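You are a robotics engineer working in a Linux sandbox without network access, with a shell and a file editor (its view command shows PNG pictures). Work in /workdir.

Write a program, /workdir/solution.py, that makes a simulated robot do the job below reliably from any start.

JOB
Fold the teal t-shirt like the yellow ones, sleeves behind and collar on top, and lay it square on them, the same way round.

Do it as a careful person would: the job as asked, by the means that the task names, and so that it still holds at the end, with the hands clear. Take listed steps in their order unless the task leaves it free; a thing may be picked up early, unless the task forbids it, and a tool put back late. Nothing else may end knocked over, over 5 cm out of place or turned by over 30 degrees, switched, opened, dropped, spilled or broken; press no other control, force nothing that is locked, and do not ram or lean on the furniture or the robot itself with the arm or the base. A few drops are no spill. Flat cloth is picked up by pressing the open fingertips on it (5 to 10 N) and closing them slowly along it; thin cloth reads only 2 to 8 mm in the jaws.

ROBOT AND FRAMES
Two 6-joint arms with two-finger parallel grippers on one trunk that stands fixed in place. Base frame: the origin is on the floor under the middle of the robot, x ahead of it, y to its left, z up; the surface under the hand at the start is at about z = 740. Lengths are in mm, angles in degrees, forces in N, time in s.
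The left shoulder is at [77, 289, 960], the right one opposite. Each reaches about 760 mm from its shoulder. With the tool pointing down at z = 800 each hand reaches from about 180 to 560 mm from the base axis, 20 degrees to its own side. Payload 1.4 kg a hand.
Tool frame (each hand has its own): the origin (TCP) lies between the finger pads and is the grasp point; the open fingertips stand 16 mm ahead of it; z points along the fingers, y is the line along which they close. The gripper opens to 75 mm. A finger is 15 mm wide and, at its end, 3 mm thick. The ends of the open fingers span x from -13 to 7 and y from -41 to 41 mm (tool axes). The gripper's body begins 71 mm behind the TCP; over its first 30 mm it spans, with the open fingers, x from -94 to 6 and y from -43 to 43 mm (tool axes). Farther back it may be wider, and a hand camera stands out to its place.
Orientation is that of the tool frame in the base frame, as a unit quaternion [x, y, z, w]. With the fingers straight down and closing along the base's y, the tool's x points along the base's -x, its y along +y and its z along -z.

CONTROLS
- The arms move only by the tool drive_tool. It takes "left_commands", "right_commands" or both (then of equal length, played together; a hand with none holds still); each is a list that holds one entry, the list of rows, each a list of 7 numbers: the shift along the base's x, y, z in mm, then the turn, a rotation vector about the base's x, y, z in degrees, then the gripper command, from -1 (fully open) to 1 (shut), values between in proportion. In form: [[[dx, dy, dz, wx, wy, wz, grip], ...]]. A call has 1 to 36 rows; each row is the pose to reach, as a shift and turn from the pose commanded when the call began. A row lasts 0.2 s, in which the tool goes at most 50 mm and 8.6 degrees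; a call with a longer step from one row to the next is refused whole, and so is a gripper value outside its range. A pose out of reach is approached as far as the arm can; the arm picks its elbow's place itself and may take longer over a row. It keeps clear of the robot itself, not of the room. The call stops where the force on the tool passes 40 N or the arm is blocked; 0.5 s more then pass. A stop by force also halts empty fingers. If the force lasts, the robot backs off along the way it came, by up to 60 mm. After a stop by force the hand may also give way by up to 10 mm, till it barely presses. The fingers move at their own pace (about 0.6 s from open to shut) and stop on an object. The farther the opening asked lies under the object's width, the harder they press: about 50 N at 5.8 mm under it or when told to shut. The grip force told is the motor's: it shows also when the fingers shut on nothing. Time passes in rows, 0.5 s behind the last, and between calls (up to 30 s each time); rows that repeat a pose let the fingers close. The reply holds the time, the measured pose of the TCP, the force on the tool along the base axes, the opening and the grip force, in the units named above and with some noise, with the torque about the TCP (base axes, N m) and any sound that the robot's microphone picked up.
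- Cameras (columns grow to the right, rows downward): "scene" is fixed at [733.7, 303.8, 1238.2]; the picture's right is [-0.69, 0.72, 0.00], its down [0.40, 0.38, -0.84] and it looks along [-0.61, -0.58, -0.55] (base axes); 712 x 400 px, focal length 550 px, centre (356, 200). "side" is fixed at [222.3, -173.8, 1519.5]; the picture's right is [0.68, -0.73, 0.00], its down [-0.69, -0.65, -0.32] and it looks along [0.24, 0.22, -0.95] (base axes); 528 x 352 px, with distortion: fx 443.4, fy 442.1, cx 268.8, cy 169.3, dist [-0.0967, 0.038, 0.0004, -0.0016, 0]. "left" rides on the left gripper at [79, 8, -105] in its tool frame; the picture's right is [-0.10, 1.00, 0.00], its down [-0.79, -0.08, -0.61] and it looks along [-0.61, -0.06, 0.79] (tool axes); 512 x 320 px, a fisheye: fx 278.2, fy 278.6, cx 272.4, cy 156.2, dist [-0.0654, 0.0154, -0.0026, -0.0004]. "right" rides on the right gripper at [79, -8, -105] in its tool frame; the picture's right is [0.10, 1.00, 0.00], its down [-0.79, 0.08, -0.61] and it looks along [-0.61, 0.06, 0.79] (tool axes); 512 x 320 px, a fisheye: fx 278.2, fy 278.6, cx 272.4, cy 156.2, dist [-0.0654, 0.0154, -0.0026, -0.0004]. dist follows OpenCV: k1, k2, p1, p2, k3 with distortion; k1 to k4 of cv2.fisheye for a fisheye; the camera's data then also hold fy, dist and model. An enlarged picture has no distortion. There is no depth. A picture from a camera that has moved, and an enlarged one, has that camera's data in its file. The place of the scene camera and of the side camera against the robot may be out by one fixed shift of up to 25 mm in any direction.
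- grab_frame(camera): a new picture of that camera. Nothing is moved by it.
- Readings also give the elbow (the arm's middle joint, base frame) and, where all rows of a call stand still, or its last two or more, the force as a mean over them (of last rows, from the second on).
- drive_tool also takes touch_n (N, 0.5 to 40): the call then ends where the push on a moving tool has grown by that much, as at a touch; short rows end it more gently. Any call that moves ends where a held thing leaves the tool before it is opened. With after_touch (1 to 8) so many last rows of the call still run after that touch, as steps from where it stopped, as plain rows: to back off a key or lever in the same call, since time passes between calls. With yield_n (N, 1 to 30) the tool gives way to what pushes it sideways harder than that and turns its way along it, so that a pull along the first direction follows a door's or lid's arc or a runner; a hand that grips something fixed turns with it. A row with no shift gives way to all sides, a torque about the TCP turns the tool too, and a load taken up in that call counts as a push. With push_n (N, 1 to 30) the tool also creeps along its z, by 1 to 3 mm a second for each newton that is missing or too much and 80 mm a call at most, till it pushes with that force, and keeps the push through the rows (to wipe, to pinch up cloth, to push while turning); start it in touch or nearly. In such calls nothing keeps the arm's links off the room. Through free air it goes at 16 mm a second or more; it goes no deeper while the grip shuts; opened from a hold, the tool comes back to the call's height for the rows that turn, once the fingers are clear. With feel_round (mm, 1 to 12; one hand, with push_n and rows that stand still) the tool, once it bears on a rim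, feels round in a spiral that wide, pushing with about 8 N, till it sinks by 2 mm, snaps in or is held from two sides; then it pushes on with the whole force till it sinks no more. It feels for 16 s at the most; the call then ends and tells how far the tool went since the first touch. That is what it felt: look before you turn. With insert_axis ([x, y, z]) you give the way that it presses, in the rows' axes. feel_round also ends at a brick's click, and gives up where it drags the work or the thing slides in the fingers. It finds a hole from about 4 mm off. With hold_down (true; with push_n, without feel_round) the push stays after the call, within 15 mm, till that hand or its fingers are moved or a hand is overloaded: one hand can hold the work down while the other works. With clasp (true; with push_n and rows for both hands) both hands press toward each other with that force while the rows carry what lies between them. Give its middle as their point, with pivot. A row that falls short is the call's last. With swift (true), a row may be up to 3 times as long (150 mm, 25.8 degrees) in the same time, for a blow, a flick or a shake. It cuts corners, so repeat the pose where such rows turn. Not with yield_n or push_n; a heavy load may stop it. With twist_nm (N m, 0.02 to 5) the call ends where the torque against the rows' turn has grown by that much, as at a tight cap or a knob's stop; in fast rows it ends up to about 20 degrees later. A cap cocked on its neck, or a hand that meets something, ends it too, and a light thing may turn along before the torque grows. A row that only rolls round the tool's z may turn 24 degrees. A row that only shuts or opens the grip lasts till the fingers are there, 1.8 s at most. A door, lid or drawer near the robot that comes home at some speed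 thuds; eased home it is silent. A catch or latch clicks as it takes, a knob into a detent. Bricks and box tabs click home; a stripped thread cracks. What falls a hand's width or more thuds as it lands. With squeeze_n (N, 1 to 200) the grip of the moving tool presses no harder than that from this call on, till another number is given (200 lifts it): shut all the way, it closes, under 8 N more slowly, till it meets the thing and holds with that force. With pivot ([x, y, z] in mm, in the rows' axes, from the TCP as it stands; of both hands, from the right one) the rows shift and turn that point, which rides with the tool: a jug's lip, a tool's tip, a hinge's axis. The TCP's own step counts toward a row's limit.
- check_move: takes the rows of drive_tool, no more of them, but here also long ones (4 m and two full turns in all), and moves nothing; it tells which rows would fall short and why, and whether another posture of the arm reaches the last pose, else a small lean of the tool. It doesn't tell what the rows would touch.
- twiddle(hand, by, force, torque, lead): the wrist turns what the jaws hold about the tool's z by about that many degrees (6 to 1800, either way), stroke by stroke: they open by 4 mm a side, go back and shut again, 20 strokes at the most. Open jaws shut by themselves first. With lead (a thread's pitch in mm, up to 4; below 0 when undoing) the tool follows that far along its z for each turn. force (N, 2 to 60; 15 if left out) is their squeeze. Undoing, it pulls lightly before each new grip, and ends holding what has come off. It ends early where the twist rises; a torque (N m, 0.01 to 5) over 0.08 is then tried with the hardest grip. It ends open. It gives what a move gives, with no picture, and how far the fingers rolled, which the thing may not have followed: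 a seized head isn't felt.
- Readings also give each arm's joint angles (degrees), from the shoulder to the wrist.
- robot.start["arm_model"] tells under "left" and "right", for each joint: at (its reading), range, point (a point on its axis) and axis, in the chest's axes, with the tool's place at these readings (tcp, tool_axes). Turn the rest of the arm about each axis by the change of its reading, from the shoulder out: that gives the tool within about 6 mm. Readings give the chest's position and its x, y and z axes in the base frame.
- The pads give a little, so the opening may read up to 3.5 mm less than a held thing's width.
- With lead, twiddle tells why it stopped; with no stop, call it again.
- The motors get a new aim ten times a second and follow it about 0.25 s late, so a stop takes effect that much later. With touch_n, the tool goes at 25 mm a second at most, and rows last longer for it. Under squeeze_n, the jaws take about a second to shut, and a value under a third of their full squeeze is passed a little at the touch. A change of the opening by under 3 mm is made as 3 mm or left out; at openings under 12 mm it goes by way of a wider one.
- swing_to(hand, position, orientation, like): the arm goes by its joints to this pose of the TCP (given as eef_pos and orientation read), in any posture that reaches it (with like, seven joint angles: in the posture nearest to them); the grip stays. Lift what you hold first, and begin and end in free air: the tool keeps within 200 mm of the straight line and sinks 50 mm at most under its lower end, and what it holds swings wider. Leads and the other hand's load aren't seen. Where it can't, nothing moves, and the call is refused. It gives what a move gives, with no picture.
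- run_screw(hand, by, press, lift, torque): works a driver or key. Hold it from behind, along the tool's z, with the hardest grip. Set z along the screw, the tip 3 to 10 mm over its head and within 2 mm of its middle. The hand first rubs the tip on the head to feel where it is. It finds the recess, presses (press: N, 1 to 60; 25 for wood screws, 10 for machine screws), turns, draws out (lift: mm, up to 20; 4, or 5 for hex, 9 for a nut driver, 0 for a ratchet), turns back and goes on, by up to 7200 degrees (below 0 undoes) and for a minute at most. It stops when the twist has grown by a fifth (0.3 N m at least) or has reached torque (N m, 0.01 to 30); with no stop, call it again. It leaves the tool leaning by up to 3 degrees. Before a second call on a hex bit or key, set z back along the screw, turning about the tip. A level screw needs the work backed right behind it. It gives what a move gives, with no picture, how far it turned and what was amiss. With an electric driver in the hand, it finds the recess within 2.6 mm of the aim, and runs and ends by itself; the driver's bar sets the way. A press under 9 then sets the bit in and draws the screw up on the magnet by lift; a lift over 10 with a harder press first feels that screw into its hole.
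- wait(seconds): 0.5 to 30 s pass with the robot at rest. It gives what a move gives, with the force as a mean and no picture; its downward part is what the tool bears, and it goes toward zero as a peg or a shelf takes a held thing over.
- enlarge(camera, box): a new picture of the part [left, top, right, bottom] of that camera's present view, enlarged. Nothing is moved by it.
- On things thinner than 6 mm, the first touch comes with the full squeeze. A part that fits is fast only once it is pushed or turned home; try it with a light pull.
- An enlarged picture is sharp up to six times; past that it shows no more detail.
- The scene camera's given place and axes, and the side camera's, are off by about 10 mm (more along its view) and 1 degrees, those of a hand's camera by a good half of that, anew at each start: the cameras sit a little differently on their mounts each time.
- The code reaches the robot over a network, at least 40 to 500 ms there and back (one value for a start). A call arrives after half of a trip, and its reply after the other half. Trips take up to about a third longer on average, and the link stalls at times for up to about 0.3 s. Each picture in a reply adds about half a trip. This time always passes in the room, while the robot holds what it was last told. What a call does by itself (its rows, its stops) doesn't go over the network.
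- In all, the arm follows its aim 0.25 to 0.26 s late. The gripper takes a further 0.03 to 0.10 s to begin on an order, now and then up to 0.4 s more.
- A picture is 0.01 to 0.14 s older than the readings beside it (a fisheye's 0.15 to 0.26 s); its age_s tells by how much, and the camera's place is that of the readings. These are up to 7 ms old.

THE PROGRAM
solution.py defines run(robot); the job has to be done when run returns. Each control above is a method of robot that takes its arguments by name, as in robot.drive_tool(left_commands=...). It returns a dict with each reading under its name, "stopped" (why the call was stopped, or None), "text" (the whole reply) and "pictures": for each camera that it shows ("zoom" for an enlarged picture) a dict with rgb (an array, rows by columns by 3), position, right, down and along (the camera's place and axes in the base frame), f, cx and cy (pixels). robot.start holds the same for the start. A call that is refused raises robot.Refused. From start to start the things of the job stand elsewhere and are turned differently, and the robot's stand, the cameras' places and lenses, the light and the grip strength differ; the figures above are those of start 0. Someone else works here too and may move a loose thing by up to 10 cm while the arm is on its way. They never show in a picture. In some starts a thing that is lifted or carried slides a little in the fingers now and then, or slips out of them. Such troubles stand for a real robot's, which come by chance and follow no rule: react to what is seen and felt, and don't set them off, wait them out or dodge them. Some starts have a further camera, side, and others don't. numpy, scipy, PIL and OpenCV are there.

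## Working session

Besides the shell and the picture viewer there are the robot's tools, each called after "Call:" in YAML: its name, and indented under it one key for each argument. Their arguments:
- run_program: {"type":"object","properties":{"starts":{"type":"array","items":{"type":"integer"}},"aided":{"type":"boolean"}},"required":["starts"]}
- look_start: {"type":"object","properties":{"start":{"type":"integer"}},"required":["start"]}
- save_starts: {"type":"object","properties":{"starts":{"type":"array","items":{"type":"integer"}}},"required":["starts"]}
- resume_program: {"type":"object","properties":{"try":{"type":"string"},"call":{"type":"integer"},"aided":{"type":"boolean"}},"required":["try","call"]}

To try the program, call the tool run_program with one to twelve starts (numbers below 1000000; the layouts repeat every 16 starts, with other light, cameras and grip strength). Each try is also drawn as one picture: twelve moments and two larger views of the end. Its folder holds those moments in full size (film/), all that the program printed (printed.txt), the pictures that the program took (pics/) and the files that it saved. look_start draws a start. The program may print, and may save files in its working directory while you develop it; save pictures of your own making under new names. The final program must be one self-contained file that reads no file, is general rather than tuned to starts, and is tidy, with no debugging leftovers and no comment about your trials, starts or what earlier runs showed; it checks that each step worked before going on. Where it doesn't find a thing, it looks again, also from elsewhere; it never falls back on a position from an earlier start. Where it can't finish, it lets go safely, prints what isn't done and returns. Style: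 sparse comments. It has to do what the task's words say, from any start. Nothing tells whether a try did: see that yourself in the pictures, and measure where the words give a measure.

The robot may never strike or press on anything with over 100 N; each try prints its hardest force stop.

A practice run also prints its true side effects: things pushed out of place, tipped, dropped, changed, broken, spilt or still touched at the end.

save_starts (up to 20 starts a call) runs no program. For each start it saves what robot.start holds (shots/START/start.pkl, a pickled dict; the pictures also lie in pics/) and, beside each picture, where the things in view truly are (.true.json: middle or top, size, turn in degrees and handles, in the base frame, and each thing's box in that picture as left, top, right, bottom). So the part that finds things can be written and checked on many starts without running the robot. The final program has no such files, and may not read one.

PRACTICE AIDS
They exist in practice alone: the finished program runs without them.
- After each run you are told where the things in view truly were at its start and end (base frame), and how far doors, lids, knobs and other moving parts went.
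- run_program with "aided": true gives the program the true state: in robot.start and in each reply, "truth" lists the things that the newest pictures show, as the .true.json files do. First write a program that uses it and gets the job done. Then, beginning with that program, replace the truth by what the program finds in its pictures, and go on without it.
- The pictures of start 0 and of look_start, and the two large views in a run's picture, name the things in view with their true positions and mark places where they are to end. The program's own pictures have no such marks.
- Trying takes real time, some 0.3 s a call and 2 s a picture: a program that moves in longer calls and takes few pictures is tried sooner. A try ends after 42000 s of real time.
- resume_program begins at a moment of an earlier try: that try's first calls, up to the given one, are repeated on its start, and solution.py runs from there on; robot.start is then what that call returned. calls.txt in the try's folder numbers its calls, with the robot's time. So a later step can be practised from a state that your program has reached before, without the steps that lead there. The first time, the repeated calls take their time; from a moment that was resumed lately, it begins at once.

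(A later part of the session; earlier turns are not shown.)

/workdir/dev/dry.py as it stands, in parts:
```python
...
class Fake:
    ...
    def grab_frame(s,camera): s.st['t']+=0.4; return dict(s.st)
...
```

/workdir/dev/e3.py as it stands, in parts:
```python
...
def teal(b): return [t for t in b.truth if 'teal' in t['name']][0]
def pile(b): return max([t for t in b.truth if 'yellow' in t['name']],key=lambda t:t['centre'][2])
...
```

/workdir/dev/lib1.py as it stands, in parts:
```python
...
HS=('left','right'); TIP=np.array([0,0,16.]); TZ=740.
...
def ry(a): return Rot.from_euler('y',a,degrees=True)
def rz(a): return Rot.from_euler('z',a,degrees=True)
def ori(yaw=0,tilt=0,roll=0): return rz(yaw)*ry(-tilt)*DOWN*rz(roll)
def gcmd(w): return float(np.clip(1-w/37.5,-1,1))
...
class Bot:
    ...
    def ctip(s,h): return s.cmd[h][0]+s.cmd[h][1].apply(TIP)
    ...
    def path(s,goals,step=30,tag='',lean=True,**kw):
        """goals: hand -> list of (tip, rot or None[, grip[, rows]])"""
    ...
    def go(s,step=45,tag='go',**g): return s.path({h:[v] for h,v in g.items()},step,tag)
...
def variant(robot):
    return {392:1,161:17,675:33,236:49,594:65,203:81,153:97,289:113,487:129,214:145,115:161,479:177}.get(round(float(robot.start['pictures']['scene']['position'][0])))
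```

View /workdir/start0/pics/000_scene.png

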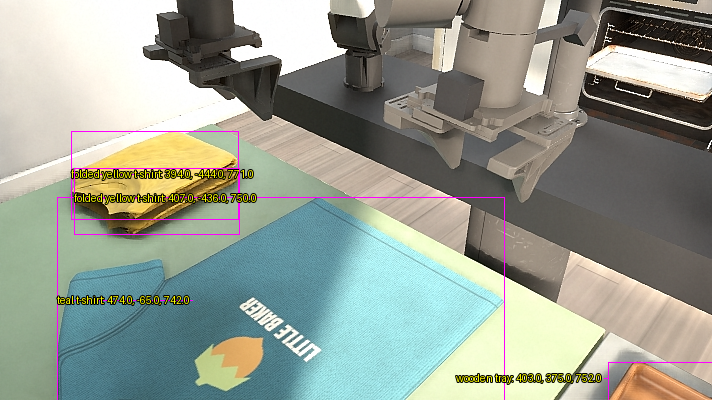

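```bash
cd /workdir; ls runs/007_start129 runs/007_start129/pics runs/007_start129/film; cat runs/007_start129/log.txt | head -150
```

```text
runs/007_start129:
calls.txt
film
film.png
log.txt
pics
printed.txt
solution.py

runs/007_start129/film:
00_0s.png
01_15s.png
02_28s.png
03_39s.png
04_50s.png
05_68s.png
06_81s.png
07_90s.png
08_100s.png
09_117s.png
10_123s.png
11_131s.png

runs/007_start129/pics:
000_left.json
000_left.png
000_right.json
000_right.png
000_scene.json
000_scene.png
000_side.json
000_side.png
004_left.json
004_left.png
011_left.json
011_left.png
019_scene.json
019_scene.png
020_side.json
020_side.png
021_left.json
021_left.png
022_right.json
022_right.png
026_left.json
026_left.png
034_scene.json
034_scene.png
035_left.json
035_left.png
040_scene.json
040_scene.png
041_side.json
041_side.png
042_left.json
042_left.png
043_right.json
043_right.png
048_scene.json
048_scene.png
049_side.json
049_side.png
050_left.json
050_left.png
051_right.json
051_right.png
057_right.json
057_right.png
058_left.json
058_left.png
060_scene.json
060_scene.png
061_left.json
061_left.png
062_right.json
062_right.png
064_scene.json
064_scene.png
065_left.json
065_left.png
067_scene.json
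067_scene.png
068_left.json
068_left.png
069_right.json
069_right.png
072_scene.json
072_scene.png
073_side.json
073_side.png
074_left.json
074_left.png
075_right.json
075_right.png
[1] approach t=2.5 real=7  
     l tip=[583.0, 99.0, 761.0] err=[1.0, -1.0, 15.0] [0.0, -0.0, 0.0] F=[1.1, -0.8, 1.9] w=74.9 
     r tip=[349.0, -126.0, 754.0] err=[-3.0, 4.0, 8.0] [0.0, 1.0, 1.0] F=[0.2, 1.1, 2.2] w=74.9
[2] turn t=9.4 real=274  
     l tip=[346.0, 124.0, 811.0] err=[3.0, 2.0, -9.0] [0.0, -1.0, -0.0] F=[-0.2, 0.9, -2.8] w=74.9 
     r tip=[590.0, -95.0, 800.0] err=[2.0, -3.0, -20.0] [-0.0, 0.0, -1.0] F=[-0.2, 0.8, -1.3] w=74.9
   [3] truth {"centre":[474,17,742],"top_z":747,"own_corners":[[310,-214,742],[643,-213,742],[724,132,742],[221,129,742]],"lies_open":1,"neck":[471,217,742]}
[4] press t=15.3 real=310  
     l tip=[389.0, 186.0, 743.0] err=[4.0, -1.0, 12.0] [0.0, -1.0, 1.0] F=[0.3, -0.7, 6.8] w=47.9 
     r tip=[391.0, -184.0, 742.0] err=[3.0, 2.0, 11.0] [1.0, -0.0, -1.0] F=[0.0, 0.1, 5.5] w=47.9
[5] pinch t=17.6 real=407  
     l tip=[392.0, 186.0, 743.0] err=[8.0, -1.0, 13.0] [0.0, -2.0, 0.0] F=[-0.3, 0.7, 6.9] w=3.6 
     r tip=[394.0, -184.0, 742.0] err=[7.0, 2.0, 12.0] [1.0, -1.0, -1.0] F=[-1.8, -0.4, 6.3] w=3.6
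[6] fold t=22.4 real=586  
     l tip=[296.0, 192.0, 753.0] err=[1.0, -4.0, 1.0] [-0.0, 1.0, -1.0] F=[0.6, -0.1, 3.0] w=3.6 
     r tip=[298.0, -178.0, 756.0] err=[3.0, 4.0, 4.0] [1.0, 1.0, 1.0] F=[1.7, 0.0, 3.9] w=3.6
[7] release t=24.5 real=641  
     l tip=[280.0, 189.0, 843.0] err=[5.0, -7.0, -3.0] [-2.0, -1.0, -1.0] F=[1.1, 2.1, -1.8] w=24.5 
     r tip=[281.0, -174.0, 843.0] err=[6.0, 8.0, -4.0] [2.0, -1.0, 1.0] F=[0.9, -2.3, -2.8] w=24.5
   [8] truth {"centre":[398,23,745],"top_z":766,"own_corners":[[323,-208,742],[537,-204,742],[614,144,742],[419,126,743]],"lies_open":0.78,"neck":[359,222,742]}
[9] press t=27.9 real=664  
     l tip=[451.0, 194.0, 743.0] err=[4.0, -0.0, 12.0] [0.0, -1.0, 0.0] F=[-0.5, -0.3, 4.2] w=48.6 
     r tip=[462.0, -176.0, 743.0] err=[4.0, 1.0, 12.0] [-0.0, -1.0, -0.0] F=[0.1, 0.1, 3.3] w=48.2
[10] pinch t=29.9 real=750  
     l tip=[445.0, 193.0, 743.0] err=[21.0, -1.0, 12.0] [-0.0, -3.0, -0.0] F=[5.7, -1.0, 5.2] w=4.0 
     r tip=[456.0, -175.0, 743.0] err=[21.0, 3.0, 12.0] [0.0, -4.0, 0.0] F=[6.3, 2.4, 4.0] w=3.2
[11] fold t=35.4 real=953  
     l tip=[445.0, 196.0, 754.0] err=[-0.0, -1.0, 2.0] [0.0, -1.0, 0.0] F=[-6.8, 1.2, 0.9] w=4.0 
     r tip=[459.0, -177.0, 757.0] err=[2.0, 4.0, 5.0] [-0.0, -2.0, -1.0] F=[-6.9, -1.7, 0.5] w=3.2
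[12] release t=37.4 real=1026  
     l tip=[454.0, 196.0, 840.0] err=[2.0, -2.0, -12.0] [0.0, -0.0, -0.0] F=[-0.8, -0.2, -2.3] w=24.8 
     r tip=[466.0, -177.0, 839.0] err=[4.0, 3.0, -12.0] [-0.0, -1.0, -0.0] F=[-0.5, 0.5, -1.6] w=25.6
[13] go t=39.1 real=1036  
     l tip=[369.0, 210.0, 960.0] err=[9.0, 0.0, -0.0] [1.0, -1.0, -2.0] F=[3.3, -1.0, 3.0] w=24.8 
     r tip=[367.0, -230.0, 961.0] err=[7.0, 0.0, 1.0] [-1.0, -1.0, 2.0] F=[3.6, 1.2, 2.6] w=25.6
   [17] truth {"centre":[380,22,747],"top_z":764,"own_corners":[[346,-210,742],[422,-204,741],[317,138,746],[434,123,742]],"lies_open":0.52,"neck":[375,220,742]}
[18] approach t=44.6 real=1058  
     l tip=[331.0, 144.0, 758.0] err=[-0.0, -0.0, 8.0] [-1.0, 0.0, -1.0] F=[1.2, 0.2, 2.0] w=74.9 
     r tip=[429.0, -113.0, 761.0] err=[2.0, 1.0, 11.0] [1.0, 0.0, -1.0] F=[0.5, -0.5, 1.7] w=74.9
[19] turn t=49.4 real=1237  
     l tip=[572.0, 109.0, 803.0] err=[-4.0, -0.0, -17.0] [0.0, 1.0, 0.0] F=[1.6, -0.7, -2.9] w=74.9 
     r tip=[385.0, -95.0, 812.0] err=[0.0, -6.0, -8.0] [-1.0, 0.0, 0.0] F=[-0.7, -1.4, -1.4] w=74.9
   [20] truth {"centre":[479,16,747],"top_z":763,"own_corners":[[272,-87,742],[314,-141,742],[543,132,746],[591,25,742]],"lies_open":0.53,"neck":[643,126,742]}
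[21] press t=54.9 real=1295  
     l tip=[437.0, 52.0, 749.0] err=[9.0, -1.0, 15.0] [-0.0, -2.0, 0.0] F=[-0.2, 0.7, 4.4] w=64.8 
     r tip=[501.0, -46.0, 749.0] err=[4.0, 3.0, 15.0] [-0.0, -1.0, -0.0] F=[0.6, 2.0, 2.8] w=64.4
[22] pinch t=68.1 real=1855  
     l tip=[440.0, 49.0, 749.0] err=[13.0, -4.0, 16.0] [-1.0, -3.0, 0.0] F=[-0.7, 1.6, 5.5] w=9.0 
     r tip=[502.0, -45.0, 747.0] err=[5.0, 4.0, 14.0] [0.0, -1.0, -0.0] F=[-1.8, 0.0, 3.7] w=6.5
[23] roll t=73.4 real=2045  
     l tip=[314.0, -25.0, 874.0] err=[0.0, -4.0, -1.0] [-1.0, 1.0, -2.0] F=[-1.1, 4.9, -1.0] w=8.6 
     r tip=[384.0, -128.0, 868.0] err=[-3.0, 1.0, -7.0] [-1.0, 2.0, -0.0] F=[4.1, 1.8, 0.3] w=6.1
   [25] truth {"centre":[361,-58,795],"top_z":886,"own_corners":[[307,-75,742],[354,-115,741],[347,9,759],[399,-91,763]],"lies_open":0.2,"neck":[439,5,742]}
[26] lay t=76.5 real=2138  
     l tip=[273.0, -53.0, 792.0] err=[8.0, 1.0, 34.0] [2.0, -4.0, -0.0] F=[1.3, -0.4, 3.0] w=8.6 
     r tip=[339.0, -154.0, 782.0] err=[-0.0, 7.0, 24.0] [3.0, -1.0, -0.0] F=[-1.7, 0.5, 2.1] w=6.1
[27] release t=78.6 real=2185  
     l tip=[255.0, -46.0, 866.0] err=[6.0, -1.0, 13.0] [1.0, -3.0, -1.0] F=[0.5, 0.7, -1.8] w=29.5 
     r tip=[349.0, -175.0, 865.0] err=[8.0, 6.0, 12.0] [2.0, -3.0, -0.0] F=[-1.1, 0.6, -1.6] w=30.2
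[28] go t=80.8 real=2202  
     l tip=[366.0, 147.0, 983.0] err=[10.0, 0.0, 23.0] [0.0, -6.0, 2.0] F=[-4.9, 3.1, -3.6] w=29.5 
     r tip=[366.0, -225.0, 978.0] err=[9.0, 5.0, 18.0] [1.0, -5.0, 3.0] F=[-5.1, -2.4, -3.0] w=30.2
   [32] truth {"centre":[339,-72,755],"top_z":784,"own_corners":[[307,-75,741],[354,-112,741],[343,7,753],[395,-92,759]],"lies_open":0.28,"neck":[436,5,742]}
[33] approach t=85.6 real=2216  
     l tip=[359.0, 152.0, 982.0] err=[2.0, 5.0, 22.0] [1.0, -3.0, -0.0] F=[-6.1, 3.5, -4.2] w=29.5 
     r tip=[367.0, -51.0, 789.0] err=[3.0, 2.0, 29.0] [-1.0, -1.0, 2.0] F=[1.1, -0.5, 2.7] w=74.9
[34] turn t=90.0 real=2291  
     l tip=[359.0, 151.0, 982.0] err=[3.0, 5.0, 22.0] [1.0, -3.0, -0.0] F=[-5.3, 3.1, -3.7] w=29.5 
     r tip=[428.0, -122.0, 826.0] err=[4.0, 5.0, 6.0] [-2.0, 0.0, 2.0] F=[-0.2, 0.3, -1.6] w=74.9
[35] go t=93.3 real=2298  
     l tip=[387.0, 126.0, 984.0] err=[4.0, 6.0, 24.0] [1.0, -4.0, -1.0] F=[-6.8, 4.9, -4.2] w=29.5 
     r tip=[391.0, -293.0, 974.0] err=[8.0, 2.0, 14.0] [-1.0, -2.0, -3.0] F=[2.8, 1.7, 1.6] w=74.9
   [39] truth {"centre":[341,-75,755],"top_z":788,"own_corners":[[307,-75,741],[354,-113,741],[344,7,753],[395,-93,758]],"lies_open":0.28,"neck":[443,-9,742]}
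[40] go t=97.2 real=2310  
     l tip=[322.0, 133.0, 871.0] err=[-8.0, 13.0, 11.0] [5.0, 1.0, 1.0] F=[3.9, -1.8, -0.6] w=29.5 
     r tip=[390.0, -293.0, 974.0] err=[7.0, 2.0, 14.0] [-1.0, -2.0, 0.0] F=[4.0, 1.1, 0.8] w=74.9
[41] press t=100.2 real=2327  
     l tip=[335.0, 122.0, 881.0] err=[5.0, 2.0, 21.0] [2.0, -2.0, 1.0] F=[3.7, -1.7, 1.5] w=29.5 
     r tip=[414.0, -132.0, 762.0] err=[8.0, -1.0, 27.0] [-2.0, -2.0, 1.0] F=[0.3, -0.1, 3.0] w=59.0
[42] pinch t=112.1 real=2539  
     l tip=[335.0, 123.0, 880.0] err=[5.0, 3.0, 20.0] [2.0, -2.0, 1.0] F=[3.6, -2.5, -0.2] w=29.5 
     r tip=[414.0, -131.0, 760.0] err=[7.0, 0.0, 26.0] [-2.0, -3.0, 1.0] F=[0.6, -1.0, 3.0] w=0.4
   [44] truth {"centre":[341,-76,755],"top_z":789,"own_corners":[[307,-75,741],[354,-113,741],[344,6,753],[396,-93,757]],"lies_open":0.28,"neck":[443,-10,742]}
[45] lift t=116.4 real=2576  
     l tip=[334.0, 124.0, 880.0] err=[4.0, 4.0, 20.0] [2.0, -2.0, 1.0] F=[3.2, -0.8, -0.1] w=29.5 
     r tip=[421.0, -259.0, 845.0] err=[-2.0, 0.0, 5.0] [-4.0, 1.0, -0.0] F=[-1.7, 1.2, -2.8] w=0.4
   [48] truth {"centre":[341,-76,755],"top_z":788,"own_corners":[[307,-75,741],[354,-113,741],[344,6,753],[395,-93,758]],"lies_open":0.28,"neck":[443,-10,742]}
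[49] drag t=120.0 real=2584  
     l tip=[334.0, 124.0, 880.0] err=[4.0, 4.0, 20.0] [2.0, -2.0, 1.0] F=[4.0, -1.6, -1.0] w=29.5 
     r tip=[425.0, -369.0, 875.0] err=[2.0, 0.0, 20.0] [-4.0, -1.0, 0.0] F=[-6.7, 3.1, -0.6] w=0.4
   [51] truth {"centre":[341,-76,755],"top_z":788,"own_corners":[[307,-75,741],[354,-113,741],[344,6,753],[395,-93,758]],"lies_open":0.28,"neck":[443,-10,742]}
[52] drag t=123.1 real=2590  
     l tip=[334.0, 124.0, 880.0] err=[4.0, 4.0, 20.0] [2.0, -2.0, 1.0] F=[3.6, -1.4, 0.2] w=29.5 
     r tip=[426.0, -468.0, 822.0] err=[3.0, 1.0, 20.0] [-4.0, 0.0, -0.0] F=[-5.7, 7.4, 1.5] w=0.4
   [55] truth {"centre":[341,-76,755],"top_z":788,"own_corners":[[307,-75,741],[354,-113,741],[344,6,753],[395,-93,758]],"lies_open":0.28,"neck":[443,-10,742]}
[56] release t=126.3 real=2598  
     l tip=[334.0, 124.0, 880.0] err=[4.0, 4.0, 20.0] [2.0, -2.0, 1.0] F=[2.6, -1.0, 0.1] w=29.5 
     r tip=[421.0, -491.0, 840.0] err=[11.0, 8.0, -75.0] [6.0, 17.0, -1.0] F=[-7.0, 8.1, 1.0] w=50.0
[57] go t=129.0 real=2602  
     l tip=[386.0, -21.0, 957.0] err=[6.0, -1.0, 27.0] [-2.0, -4.0, 1.0] F=[-3.9, 3.7, -1.6] w=29.5 
     r tip=[332.0, -543.0, 916.0] err=[2.0, 17.0, -84.0] [-0.0, 11.0, -18.0] F=[3.1, -4.0, 2.0] w=50.0
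   [61] truth {"centre":[341,-76,755],"top_z":788,"own_corners":[[307,-75,741],[354,-113,741],[344,6,753],[395,-93,758]],"lies_open":0.28,"neck":[443,-10,742]}
```

View /workdir/runs/007_start129/film.png

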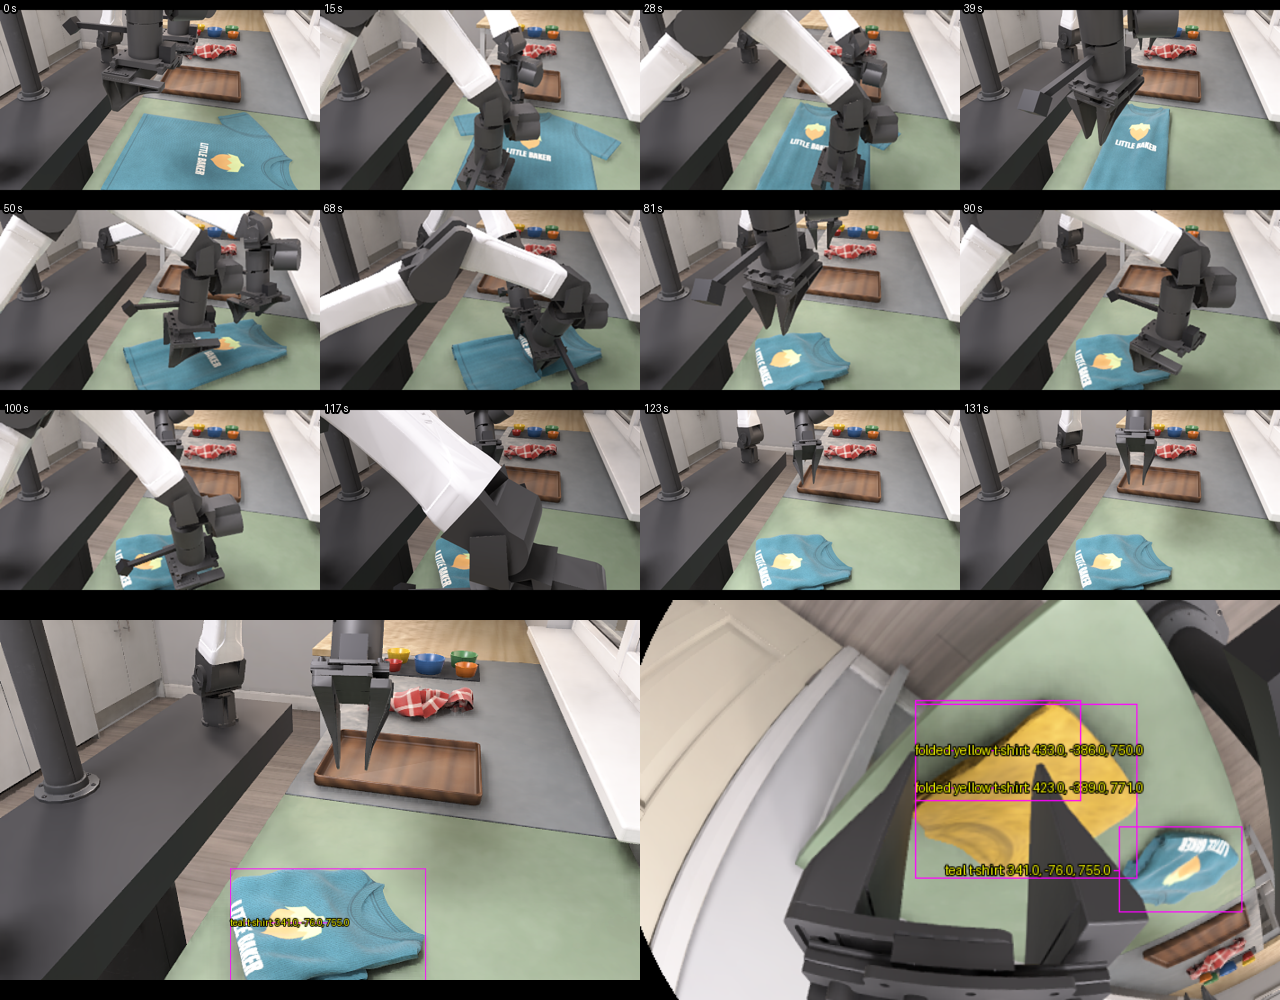

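```bash
cd /workdir; cat runs/007_start129/printed.txt | head -30; cat shots/1/pics/000_scene.true.json; ls shots
```

```text
{"time_s": 0.0, "things": [{"name": "teal t-shirt", "centre": [474.0, -15.0, 742.0], "corners": [[243.0, 152.0, 742.0], [243.0, -181.0, 742.0], [589.0, -267.0, 743.0], [589.0, 237.0, 743.0]], "top_z": 748.0, "own_corners": [[243.0, 152.0, 742.0], [243.0, -181.0, 742.0], [589.0, -267.0, 743.0], [589.0, 237.0, 743.0]], "lies_open": 1.0, "neck": [677.0, -15.0, 742.0], "box": [61, 230, 464, 400]}, {"name": "folded yellow t-shirt", "centre": [423.0, -389.0, 771.0], "size": [189.0, 229.0, 21.0], "yaw": -90.0, "tilt": 0, "foot_top_z": [761.0, 782.0], "box": [234, 159, 355, 209]}, {"name": "folded yellow t-shirt", "centre": [433.0, -386.0, 750.0], "size": [189.0, 229.0, 21.0], "yaw": -93.0, "tilt": 0, "foot_top_z": [738.0, 762.0], "box": [231, 182, 355, 220]}, {"name": "wooden tray", "centre": [403.0, 425.0, 752.0], "size": [245.0, 320.0, 25.0], "yaw": -90.0, "tilt": 0, "foot_top_z": [740.0, 765.0]}]}0
1
10
11
113
12
129
13
14
145
15
161
17
177
2
3
33
4
49
5
6
65
7
8
81
9
97
```

```bash
cd /workdir/dev; tail -12 ../runs/007_start177/log.txt | cut -c1-900; cat > e5.py <<'EOF'
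import sys
TPL={'hl':(0,166.5),'hr':(0,-166.5),'sr':(346,-252),'sl':(346,252),'neck':(434,0)}
def take(b,truth):
    for t in truth:
        if 'teal' in t['name']: b.teal=t
        if 'yellow' in t['name']: b.pile[int(t['centre'][2]>760)]=(np.array(t['centre'][:2]),t['yaw']+90)
def snap(b,*cams):
    for c in cams:
        r=b.r.grab_frame(camera=c); b.n+=1
        if not b.dry: take(b,r.get('truth',[]))
    if not b.dry: print(f'   [{b.n}] truth',json.dumps({k:v for k,v in b.teal.items() if k not in('box','name','corners')}).replace('.0','').replace(' ',''),'pile',[(p.tolist(),a) for p,a in b.pile],flush=True)
def pts(b):
    t=b.teal; c=np.array(t['own_corners'])[:,:2]; return dict(hl=c[0],hr=c[1],sr=c[2],sl=c[3],neck=np.array(t['neck'][:2]))
def mk(o,a): return (lambda u,v,z=0:np.r_[o,TZ]+rz(a).apply([u,v,z])),a
def frame(b,keys,exp):
    if b.dry: return mk(np.array(exp[:2]),exp[2])
    P=pts(b); A=np.array([complex(*TPL[k]) for k in keys]); B=np.array([complex(*P[k]) for k in keys])
    r=((B-B.mean())*np.conj(A-A.mean())).sum(); r/=abs(r); o=B.mean()-r*A.mean()
    return mk(np.array([o.real,o.imag]),np.degrees(np.angle(r)))
def strip(b,exp):
    if b.dry: return mk(np.array(exp[:2]),exp[2])
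    P=pts(b); d=P['neck']-(P['hl']+P['hr'])/2; d/=np.linalg.norm(d)
    return mk(P['neck']-434*d,np.degrees(np.arctan2(d[1],d[0])))
def release(b,hs=HS,w=25,up=100,back=40):
    Z=lambda k:b.cmd[k][1].apply([0,0,1])
    b.path({k:[(b.ctip(k)-2*Z(k),None,gcmd(w),1),(b.ctip(k)-5*Z(k),None,None,2),(b.ctip(k)-back*Z(k),None),(b.ctip(k)-back*Z(k)+[0,0,up-back],b.cmd[k][1])] for k in hs},45,'release')
def look(b,c,z=970):
    b.go(right=([c[0]-20,c[1]-110,z],ori(80,8),-1),left=([c[0]-20,c[1]+140,z],ori(-80,8),-1)); snap(b,'scene','left','right')
def pinch(b,P,R,op,depth=12,shift=(0,0,0),n=5,top=3):
    b.path({k:[(P[k]+[0,0,50+top],R[k],gcmd(op)),(P[k]+[0,0,9+top],R[k],None,2),(P[k]+[0,0,top-depth],None,None,3)] for k in P},45,'press')
    b.path({k:[(b.ctip(k)+shift,None,1.,n),(b.ctip(k)+shift,None,1.,1)] for k in P},45,'pinch')
def turn(b):
    C=np.array([472,-15,TZ]); C2=np.array([465,20,TZ])
    D={'left':np.array([110,115,0]),'right':np.array([-120,-115,0])}
    R=lambda k,a:ori(-35+a,22*max(0,1-a/45)) if k=='left' else ori(-35+a,25*max(0,a/45-1))
    b.path({k:[(C+D[k]+[0,0,50],R(k,0),-1),(C+D[k]+[0,0,6],R(k,0),None,2)] for k in HS},45,'approach')
    b.path({k:[(C+D[k]+[0,0,-8],None,None,2)]+[(C+(C2-C)*a/94+rz(a).apply(D[k])+[0,0,-8],R(k,a)) for a in np.linspace(0,94,13)[1:]]+[(C2+rz(94).apply(D[k])+[0,0,-8],None),(C2+rz(94).apply(D[k])+[0,0,80],R(k,94))] for k in HS},30,'turn')
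    snap(b,'left')
def nearfold(b,op,u0,u1,lean,W0,W1):
    F,a=frame(b,list(TPL),(470,-214,90)); P={'left':F(u1,W1),'right':F(u0,W0)}; R={'left':ori(a-180),'right':ori(a)}
    pinch(b,P,R,op,shift=(0,0,-1))
    Q=lambda k,x,z:np.array([x-(W1-92 if k=='left' else W0-92),20+(u1-229+3 if k=='left' else u0-229-3),TZ+z]); R={'left':ry(-lean)*ori(-90),'right':ry(-lean)*ori(90)}
    b.path({k:[(P[k]+[15,0,35],None),(Q(k,450,170),R[k]),(Q(k,420,125),None),(Q(k,365,70),None),(Q(k,322,27),None),(Q(k,295,12),None)] for k in HS},25,'fold')
    release(b); snap(b,'left')
def farfold(b,op,u0,u1,H,lean,extra,W0,W1):
    F,a=frame(b,['hr','sr','neck'],(375,-210,90)); U={'left':u1,'right':u0}; W={'left':W1,'right':W0}; R={'left':ori(a-180),'right':ori(a)}
    s=op/2; pinch(b,{k:F(U[k],-W[k]) for k in HS},R,op,shift=F(0,s)-F(0,0))
    Q=lambda k,d,z:F(U[k]+(3 if k=='left' else -3),-W[k]+op/2+d,z)
    L=lambda k,f:Rot.from_rotvec((F(1,0)-F(0,0))*lean*f,degrees=True)*R[k]
    b.path({k:[(Q(k,8,30),None),(Q(k,50,80),None),(Q(k,H-35,H),R[k]),(Q(k,H-70,H-30),None),(Q(k,35,70),L(k,.7)),(Q(k,-3-extra/2,27),L(k,1)),(Q(k,-12-extra,12),None)] for k in HS},23,'fold')
    release(b); look(b,(400,10))
def turnback(b,C2,late=0):
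    F,a=strip(b,(378,-209,90)); C=F(229,0); C2=np.r_[C2,TZ]; a2=-3
    D={'left':np.array([110,20,0]),'right':np.array([-150,-20,0])}
    R=lambda k,t:ori(t-30,30*max(0,1-t/60)) if k=='left' else ori(t)
    A=lambda f:a+(a2-a)*f
    S=lambda k,f,z:(C+(C2-C)*[f,f**(3 if late else 1),0]+rz(A(f)).apply(D[k])+[0,0,z],R(k,A(f)))
    b.path({k:[(*S(k,0,50),-1),(*S(k,0,10),None,2)] for k in HS},45,'approach')
    b.path({k:[(*S(k,0,-4),None,2)]+[S(k,f,-4) for f in np.linspace(0,1,13)[1:]]+[S(k,1,-4),S(k,1,80)] for k in HS},30,'turn')
    look(b,C2)
    return strip(b,(C2[0]-229,C2[1],0))
SG={'left':-1,'right':1}
def pair(c,z,a,l,V): return {k:(np.r_[c[:2],TZ+z]+rz(a).apply([0,-SG[k]*V,0]),rz(a)*ry(-l)*ori(90*SG[k],25)) for k in HS}
def pairs(b,L,step,tag):
    L=[pair(*x) for x in L]; b.path({k:[x[k] for x in L] for k in HS},step,tag)
def tentgrab(b,c,a,V,op,top=6,depth=12):
    p=pair(c,0,a,0,V); pinch(b,{k:p[k][0] for k in HS},{k:p[k][1] for k in HS},op,depth,shift=rz(a).apply([3,0,0]),top=top,n=6)
def pushpile(b,C1,a1,side):
    C0,a0=b.pile[0]; d=rz(-(a0+a1)/2).apply(np.r_[C1-C0,0]); off=-95*d[0]/abs(d[1])
    def S(f,gap,z):
        a=a0+(a1-a0)*f; return (np.r_[C0+(C1-C0)*f,z]+rz(a).apply([off,side*(101+gap),0]),ori(a+90*side,-12))
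    b.path({'right':[(*S(0,25,880),-1),S(0,25,790),(*S(0,25,750),None,2)],'left':[([330,330,950],ori(-60,10))]*3},45,'down')
    b.path({'right':[S(f,0,750) for f in np.linspace(0,1,6)]+[S(1,0,750),S(1,15,750),S(1,30,790),S(1,30,880)]},20,'push'); snap(b,'scene','right')
    if b.dry: b.pile=[(C1,a1),(C1-[10,3],a1)]
def tent1(b,F,a,U,H,V,op):
    tentgrab(b,F(U,0),a,V,op); V*=1.05; s=min(H-20,165)
    T=lambda u,z,l:(F(U+u,0),z,a,l,V)
    pairs(b,[T(10,30,0),T(s*.55,H*.65,25),T(s,H+10,42)],24,'lift'); snap(b,'scene','left')
    pairs(b,[T(s-35,H-5,40),T(s*.4,H*.62,35),T(15,H*.3,30),T(-5,20,20)],22,'lay')
    release(b,w=30); return F(U-20,0)
def lay(b,c0,a0,H,V,lean,pre=()):
    G,a=mk(*b.pile[1]); u0=rz(-a).apply(np.r_[c0[:2],TZ]-G(0,0))[0]
    pairs(b,list(pre)+[(G(min(u0-20,100),0),H,a,lean,V),(G(20,0),H,a,lean,V)],20,'drag'); snap(b,'scene','left')
    pairs(b,[(G(-45,0),62+(H-62)*.6,a,30,V),(G(-85,0),75,a,28,V),(G(-100,0),62,a,25,V)],20,'lay')
    release(b,w=35); look(b,G(20,0),1000); snap(b,'side')
def run(robot):
    b=Bot(robot); K=variant(robot); b.dry=type(robot).__name__=='Fake'; b.pile=[(np.array([433,-386.]),-3),(np.array([423,-389.]),0)]; take(b,robot.start['truth'])
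    home=b.pile[0]
    if not b.dry: sys.stdout=open('log.txt','w')
    mode,U,H,V,op,H2,W={1:('A',210,150,62,65,0,0),17:('A',210,180,62,65,0,0),33:('F',210,265,62,65,0,0),
      49:('T',200,135,62,65,130,0),65:('T',200,195,62,65,90,0),81:('E',205,205,62,65,90,0),
      97:('T',180,180,62,65,100,0),113:('E',200,195,70,65,90,1),129:('T',185,185,70,50,90,1),145:('E',205,220,62,50,110,1),
      161:('T',160,160,66,50,110,1),177:('E',205,175,66,75,90,0)}[K]
    W=[(92,92,96,96),(86,94,90,98)][W]
    turn(b); nearfold(b,48,30,402,30,*W[:2]); farfold(b,48,30,402,170,8,10,*W[2:])
    if mode in 'AF':
        F,a=turnback(b,(455,130),1); pushpile(b,np.array([365,-125.]),0,-1)
        tentgrab(b,F(U,0),a,V,op); V*=1.05; G,g=mk(*b.pile[1])
        if mode=='A':
            pairs(b,[(F(U+10,0),30,a,0,V),(F(U+80,0),H*.65,a,25,V),(F(U+155,0),H+10,a,42,V),(G(240,0),H+10,g,45,V)],24,'slide'); snap(b,'scene','left','right')
            lay(b,G(240,0),g,H+5,V,35)
        else:
            pairs(b,[(F(U+10,0),30,a,0,V),(F(U+50,0),150,a,25,V),(F(U+90,0),H+20,a,42,V),(G(150,0),H+20,g,45,V)],35,'slide'); snap(b,'scene','left')
            pairs(b,[(G(110,0),H-5,g,40,V),(G(60,0),215,g,35,V),(G(-10,0),160,g,30,V),(G(-70,0),100,g,28,V),(G(-100,0),62,g,25,V)],22,'lay')
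            release(b,w=35); look(b,G(20,0),1000); snap(b,'side')
    else:
        F,a=turnback(b,(520,-40)); E=tent1(b,F,a,U,H,V,op); look(b,E+[70,0,0])
        pushpile(b,np.array([E[0]-115-(50 if mode=='E' else 25),E[1]-5]),0,-1); d=rz(a).apply([1,0,0])
        if mode=='T':
            c=E+d*(235-U); tentgrab(b,c,a,V,65,top=10,depth=14); V*=1.05
            lay(b,c,a,H2,V,30,[(c+d*3,40,a,10,V),(c-d*5,H2,a,25,V)])
        else:
            L=[pair(E+d*u,z,a,35,V) for u,z in((5,100),(-5,40),(0,16),(35,16))]
            b.path({k:[(*L[0][k],gcmd(60)),L[1][k],(*L[2][k],None,2),(*L[3][k],None,4)] for k in HS},45,'edge')
            b.path({k:[(b.ctip(k)+[2,0,-8],None,1.,5),(b.ctip(k)+[2,0,-8],None,1.,1)] for k in HS},45,'pinch'); snap(b,'left'); V*=1.03
            lay(b,E+d*35,a,H2,V,40,[(E+d*35,45,a,40,V),(E+d*25,H2,a,40,V)])
    pushpile(b,home[0],home[1],1)
    b.go(right=([home[0][0]-20,home[0][1]+90,1000],ori(-60,5))); snap(b,'scene','side','right')
EOF
cat lib1.py e5.py > ../solution.py; python3 dry.py 1 33 49 81 145 2>&1 | cut -c1-230
```

```text
     r tip=[306.0, -199.0, 947.0] err=[-74.0, 31.0, -13.0] [-16.0, 17.0, -28.0] F=[4.6, 3.7, 1.9] w=30.0
   [33] truth {"centre":[448,21,747],"top_z":762,"own_corners":[[266,-120,742],[310,-158,742],[494,141,745],[521,81,753]],"lies_open":0.53,"neck":[589,159,742]}
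[34] down t=66.1 real=1315  
     l tip=[342.0, 20.0, 941.0] err=[-38.0, -170.0, -19.0] [6.0, 14.0, 60.0] F=[-7.0, 5.9, -3.2] w=30.0 
     r tip=[326.0, -491.0, 762.0] err=[-84.0, 29.0, 12.0] [-16.0, 22.0, -26.0] F=[-1.0, 0.0, 8.8] w=75.1
[35] push t=68.4 real=1323  
     l tip=[342.0, 20.0, 941.0] err=[-38.0, -170.0, -19.0] [6.0, 14.0, 60.0] F=[-7.6, 5.9, -3.6] w=30.0 
     r tip=[324.0, -437.0, 756.0] err=[-86.0, 3.0, 6.0] [-22.0, 22.0, -24.0] F=[4.1, -7.1, 6.6] w=74.8
[36] up t=70.4 real=1335  
     l tip=[342.0, 20.0, 941.0] err=[-38.0, -170.0, -19.0] [6.0, 14.0, 60.0] F=[-6.7, 5.1, -2.7] w=30.0 
     r tip=[340.0, -457.0, 839.0] err=[-70.0, 23.0, -21.0] [-16.0, 19.0, -26.0] F=[0.4, 0.8, -2.7] w=75.1
[{'name': 'teal t-shirt', 'centre': [448.0, 21.0, 747.0], 'corners': [[227.0, -83.0, 749.0], [358.0, -206.0, 746.0], [645.0, 89.0, 747.0], [520.0, 217.0, 749.0]], 'top_z': 762.0, 'own_corners': [[266.0, -120.0, 742.0], [310.0, -158.0, 742.0], [494.0, 141.0, 745.0], [521.0, 81.0, 753.0]], 'lies_open': 0.53, 'neck': [589.0, 159.0, 742.0]}, {'name': 'folded yellow t-shirt', 'centre': [425.0, -349.0, 771.0], 'size': [189.0, 229.0, 21.0], 'yaw': -89.0, 'tilt': 0, 'foot_top_z': [760.0, 781.0]}, {'name': 'folded yellow t-shirt', 'centre': [435.0, -347.0, 750.0], 'size': [189.0, 229.0, 21.0], 'yaw': -93.0, 'tilt': 0, 'foot_top_z': [738.0, 762.0]}]
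== start 1
   total 109
== start 33
   total 106
== start 49
   total 122
== start 81
DRY t=92.4 rows=29 ikerr=625 gap=(56, 'grip', 'cam', 26) low=-27 plate=25 qL=[ 35.  44. 108. -14.  87. -62.] qR=[ 18.  52. 141. -50.  68. 118.]
DRY t=94.4 rows=6 ikerr=620 gap=(62, 'grip', 'cam', 5) low=-39 plate=58 qL=[ 35.  46. 107. -15.  87. -62.] qR=[ 25.  54. 139. -50.  88. 118.]
DRY t=98.6 rows=15 ikerr=626 gap=(52, 'grip', 'cam', 0) low=-33 plate=-100 qL=[ 60.  12. 142. -17. 107. -46.] qR=[-135.  118.  175.  -88.   85.  118.]
DRY t=101.8 rows=8 ikerr=294 gap=(210, 'grip', 'grip', 7) low=-32 plate=-103 qL=[ 76.   7. 146.  -4. 105. -24.] qR=[-115.  118.  175.  -88.   84.  118.]
DRY t=103.8 rows=6 ikerr=303 gap=(212, 'grip', 'grip', 0) low=-32 plate=-104 qL=[ 78. -13. 138.  24. 107. -22.] qR=[-113.  118.  175.  -88.   82.  118.]
DRY t=105.4 rows=4 ikerr=428 gap=(284, 'grip', 'upper', 0) low=-33 plate=-100 qL=[ 43.  12.  82.  79.  85. -37.] qR=[-144.  118.  175.  -88.   92.  118.]
DRY t=109.8 rows=10 ikerr=459 gap=(410, 'grip', 'upper', 0) low=-33 plate=-102 qL=[ -4.  -0. 107.  69.  81. -64.] qR=[-113.  118.  175.  -88.   76.  118.]
DRY t=117.0 rows=32 ikerr=407 gap=(488, 'upper', 'grip', 0) low=-33 plate=-101 qL=[ -4.  -0. 107.  69.  81. -64.] qR=[-148.  118.  175.  -88.   88.   77.]
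DRY t=122.2 rows=18 ikerr=722 gap=(444, 'upper', 'grip', 15) low=-74 plate=-114 qL=[ -4.  -0. 107.  69.  81. -64.] qR=[-148.  118.  175.  -88.  144. -118.]
   total 123
== start 145
DRY t=92.2 rows=29 ikerr=626 gap=(56, 'grip', 'cam', 26) low=-27 plate=24 qL=[ 35.  44. 108. -14.  87. -62.] qR=[ 18.  52. 141. -50.  68. 118.]
DRY t=94.2 rows=6 ikerr=621 gap=(62, 'grip', 'cam', 5) low=-40 plate=57 qL=[ 35.  46. 107. -15.  87. -62.] qR=[ 26.  54. 139. -50.  89. 118.]
DRY t=98.6 rows=16 ikerr=635 gap=(35, 'grip', 'grip', 13) low=-9 plate=18 qL=[ 60.   8. 141. -12. 107. -46.] qR=[ 47. -10. 158. -14.  98. -56.]
DRY t=101.8 rows=8 ikerr=0 gap=(35, 'grip', 'grip', 0) low=120 plate=10 qL=[ 76.   7. 146.  -4. 105. -24.] qR=[ 67. -15. 166.  -4. 101. -32.]
DRY t=103.8 rows=6 ikerr=0 gap=(37, 'grip', 'grip', 0) low=122 plate=12 qL=[ 78. -13. 138.  24. 107. -22.] qR=[ 70. -39. 152.  34. 103. -29.]
   total 123
```

```bash
cd /workdir/dev; python3 - <<'EOF'
s=open('e5.py').read()
s=s.replace("""    b.path({'right':[(*S(0,25,880),-1),S(0,25,790),(*S(0,25,750),None,2)],'left':[([330,330,950],ori(-60,10))]*3},45,'down')
""","""    b.path({'right':[((b.ctip('right')+S(0,25,900)[0])/2,ori(0),-1),S(0,25,880),S(0,25,790),(*S(0,25,750),None,2)],'left':[([330,300,950],ori(-60,10))]*4},45,'down')
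""")
s=s.replace("""    if b.dry: b.pile=[(C1,a1),(C1-[10,3],a1)]
""","""    if b.dry: b.pile=[(C1,a1),(C1-[10,3],a1)]
    b.go(right=(b.ctip('right')+[0,0,20],ori(0)))
""")
open('e5.py','w').write(s)
EOF
cat lib1.py e5.py > ../solution.py; python3 dry.py 1 17 33 49 65 81 97 113 129 145 161 177 2>&1 | cut -c1-230
```

```text
== start 1
   total 114
== start 17
   total 115
== start 33
   total 111
== start 49
   total 127
== start 65
   total 128
== start 81
DRY t=103.4 rows=8 ikerr=0 gap=(35, 'grip', 'grip', 0) low=120 plate=10 qL=[ 76.   7. 146.  -4. 105. -24.] qR=[ 67. -15. 166.  -4. 101. -32.]
DRY t=105.4 rows=6 ikerr=0 gap=(37, 'grip', 'grip', 0) low=122 plate=12 qL=[ 78. -13. 138.  24. 107. -22.] qR=[ 70. -39. 152.  34. 103. -29.]
   total 129
== start 97
DRY t=102.4 rows=8 ikerr=0 gap=(37, 'grip', 'grip', 0) low=120 plate=10 qL=[ 76.   6. 146.  -4. 105. -24.] qR=[ 67. -16. 166.  -4. 101. -32.]
DRY t=104.4 rows=6 ikerr=0 gap=(39, 'grip', 'grip', 0) low=122 plate=12 qL=[ 78. -13. 138.  24. 107. -22.] qR=[ 70. -39. 152.  34. 103. -29.]
   total 128
== start 113
DRY t=102.8 rows=8 ikerr=0 gap=(51, 'grip', 'grip', 0) low=120 plate=10 qL=[ 76.   5. 148.  -5. 106. -24.] qR=[ 68. -18. 168.  -2. 101. -31.]
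DRY t=104.8 rows=6 ikerr=0 gap=(53, 'grip', 'grip', 0) low=122 plate=12 qL=[ 79. -15. 140.  25. 107. -21.] qR=[ 71. -42. 153.  36. 103. -28.]
   total 128
== start 129
DRY t=101.8 rows=8 ikerr=0 gap=(54, 'grip', 'grip', 0) low=120 plate=10 qL=[ 74.   5. 148.  -5. 105. -26.] qR=[ 64. -17. 167.  -4.  99. -34.]
DRY t=103.8 rows=6 ikerr=0 gap=(56, 'grip', 'grip', 0) low=122 plate=12 qL=[ 76. -15. 140.  24. 106. -24.] qR=[ 67. -42. 153.  35. 101. -32.]
   total 127
== start 145
DRY t=103.4 rows=8 ikerr=0 gap=(35, 'grip', 'grip', 0) low=120 plate=10 qL=[ 76.   7. 146.  -4. 105. -24.] qR=[ 67. -15. 166.  -4. 101. -32.]
DRY t=105.4 rows=6 ikerr=0 gap=(37, 'grip', 'grip', 0) low=122 plate=12 qL=[ 78. -13. 138.  24. 107. -22.] qR=[ 70. -39. 152.  34. 103. -29.]
   total 129
== start 161
DRY t=102.2 rows=8 ikerr=0 gap=(46, 'grip', 'grip', 0) low=120 plate=10 qL=[ 80.   5. 148.  -3. 108. -21.] qR=[ 73. -19. 168.  -1. 104. -26.]
DRY t=104.2 rows=6 ikerr=0 gap=(48, 'grip', 'grip', 0) low=122 plate=12 qL=[ 83. -14. 139.  26. 109. -18.] qR=[ 78. -42. 153.  38. 107. -23.]
   total 128
== start 177
DRY t=103.0 rows=8 ikerr=0 gap=(43, 'grip', 'grip', 0) low=120 plate=10 qL=[ 75.   6. 147.  -5. 105. -25.] qR=[ 67. -16. 167.  -3. 101. -32.]
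DRY t=105.0 rows=6 ikerr=0 gap=(45, 'grip', 'grip', 0) low=122 plate=12 qL=[ 78. -14. 139.  24. 107. -22.] qR=[ 70. -40. 153.  35. 102. -30.]
   total 129
```

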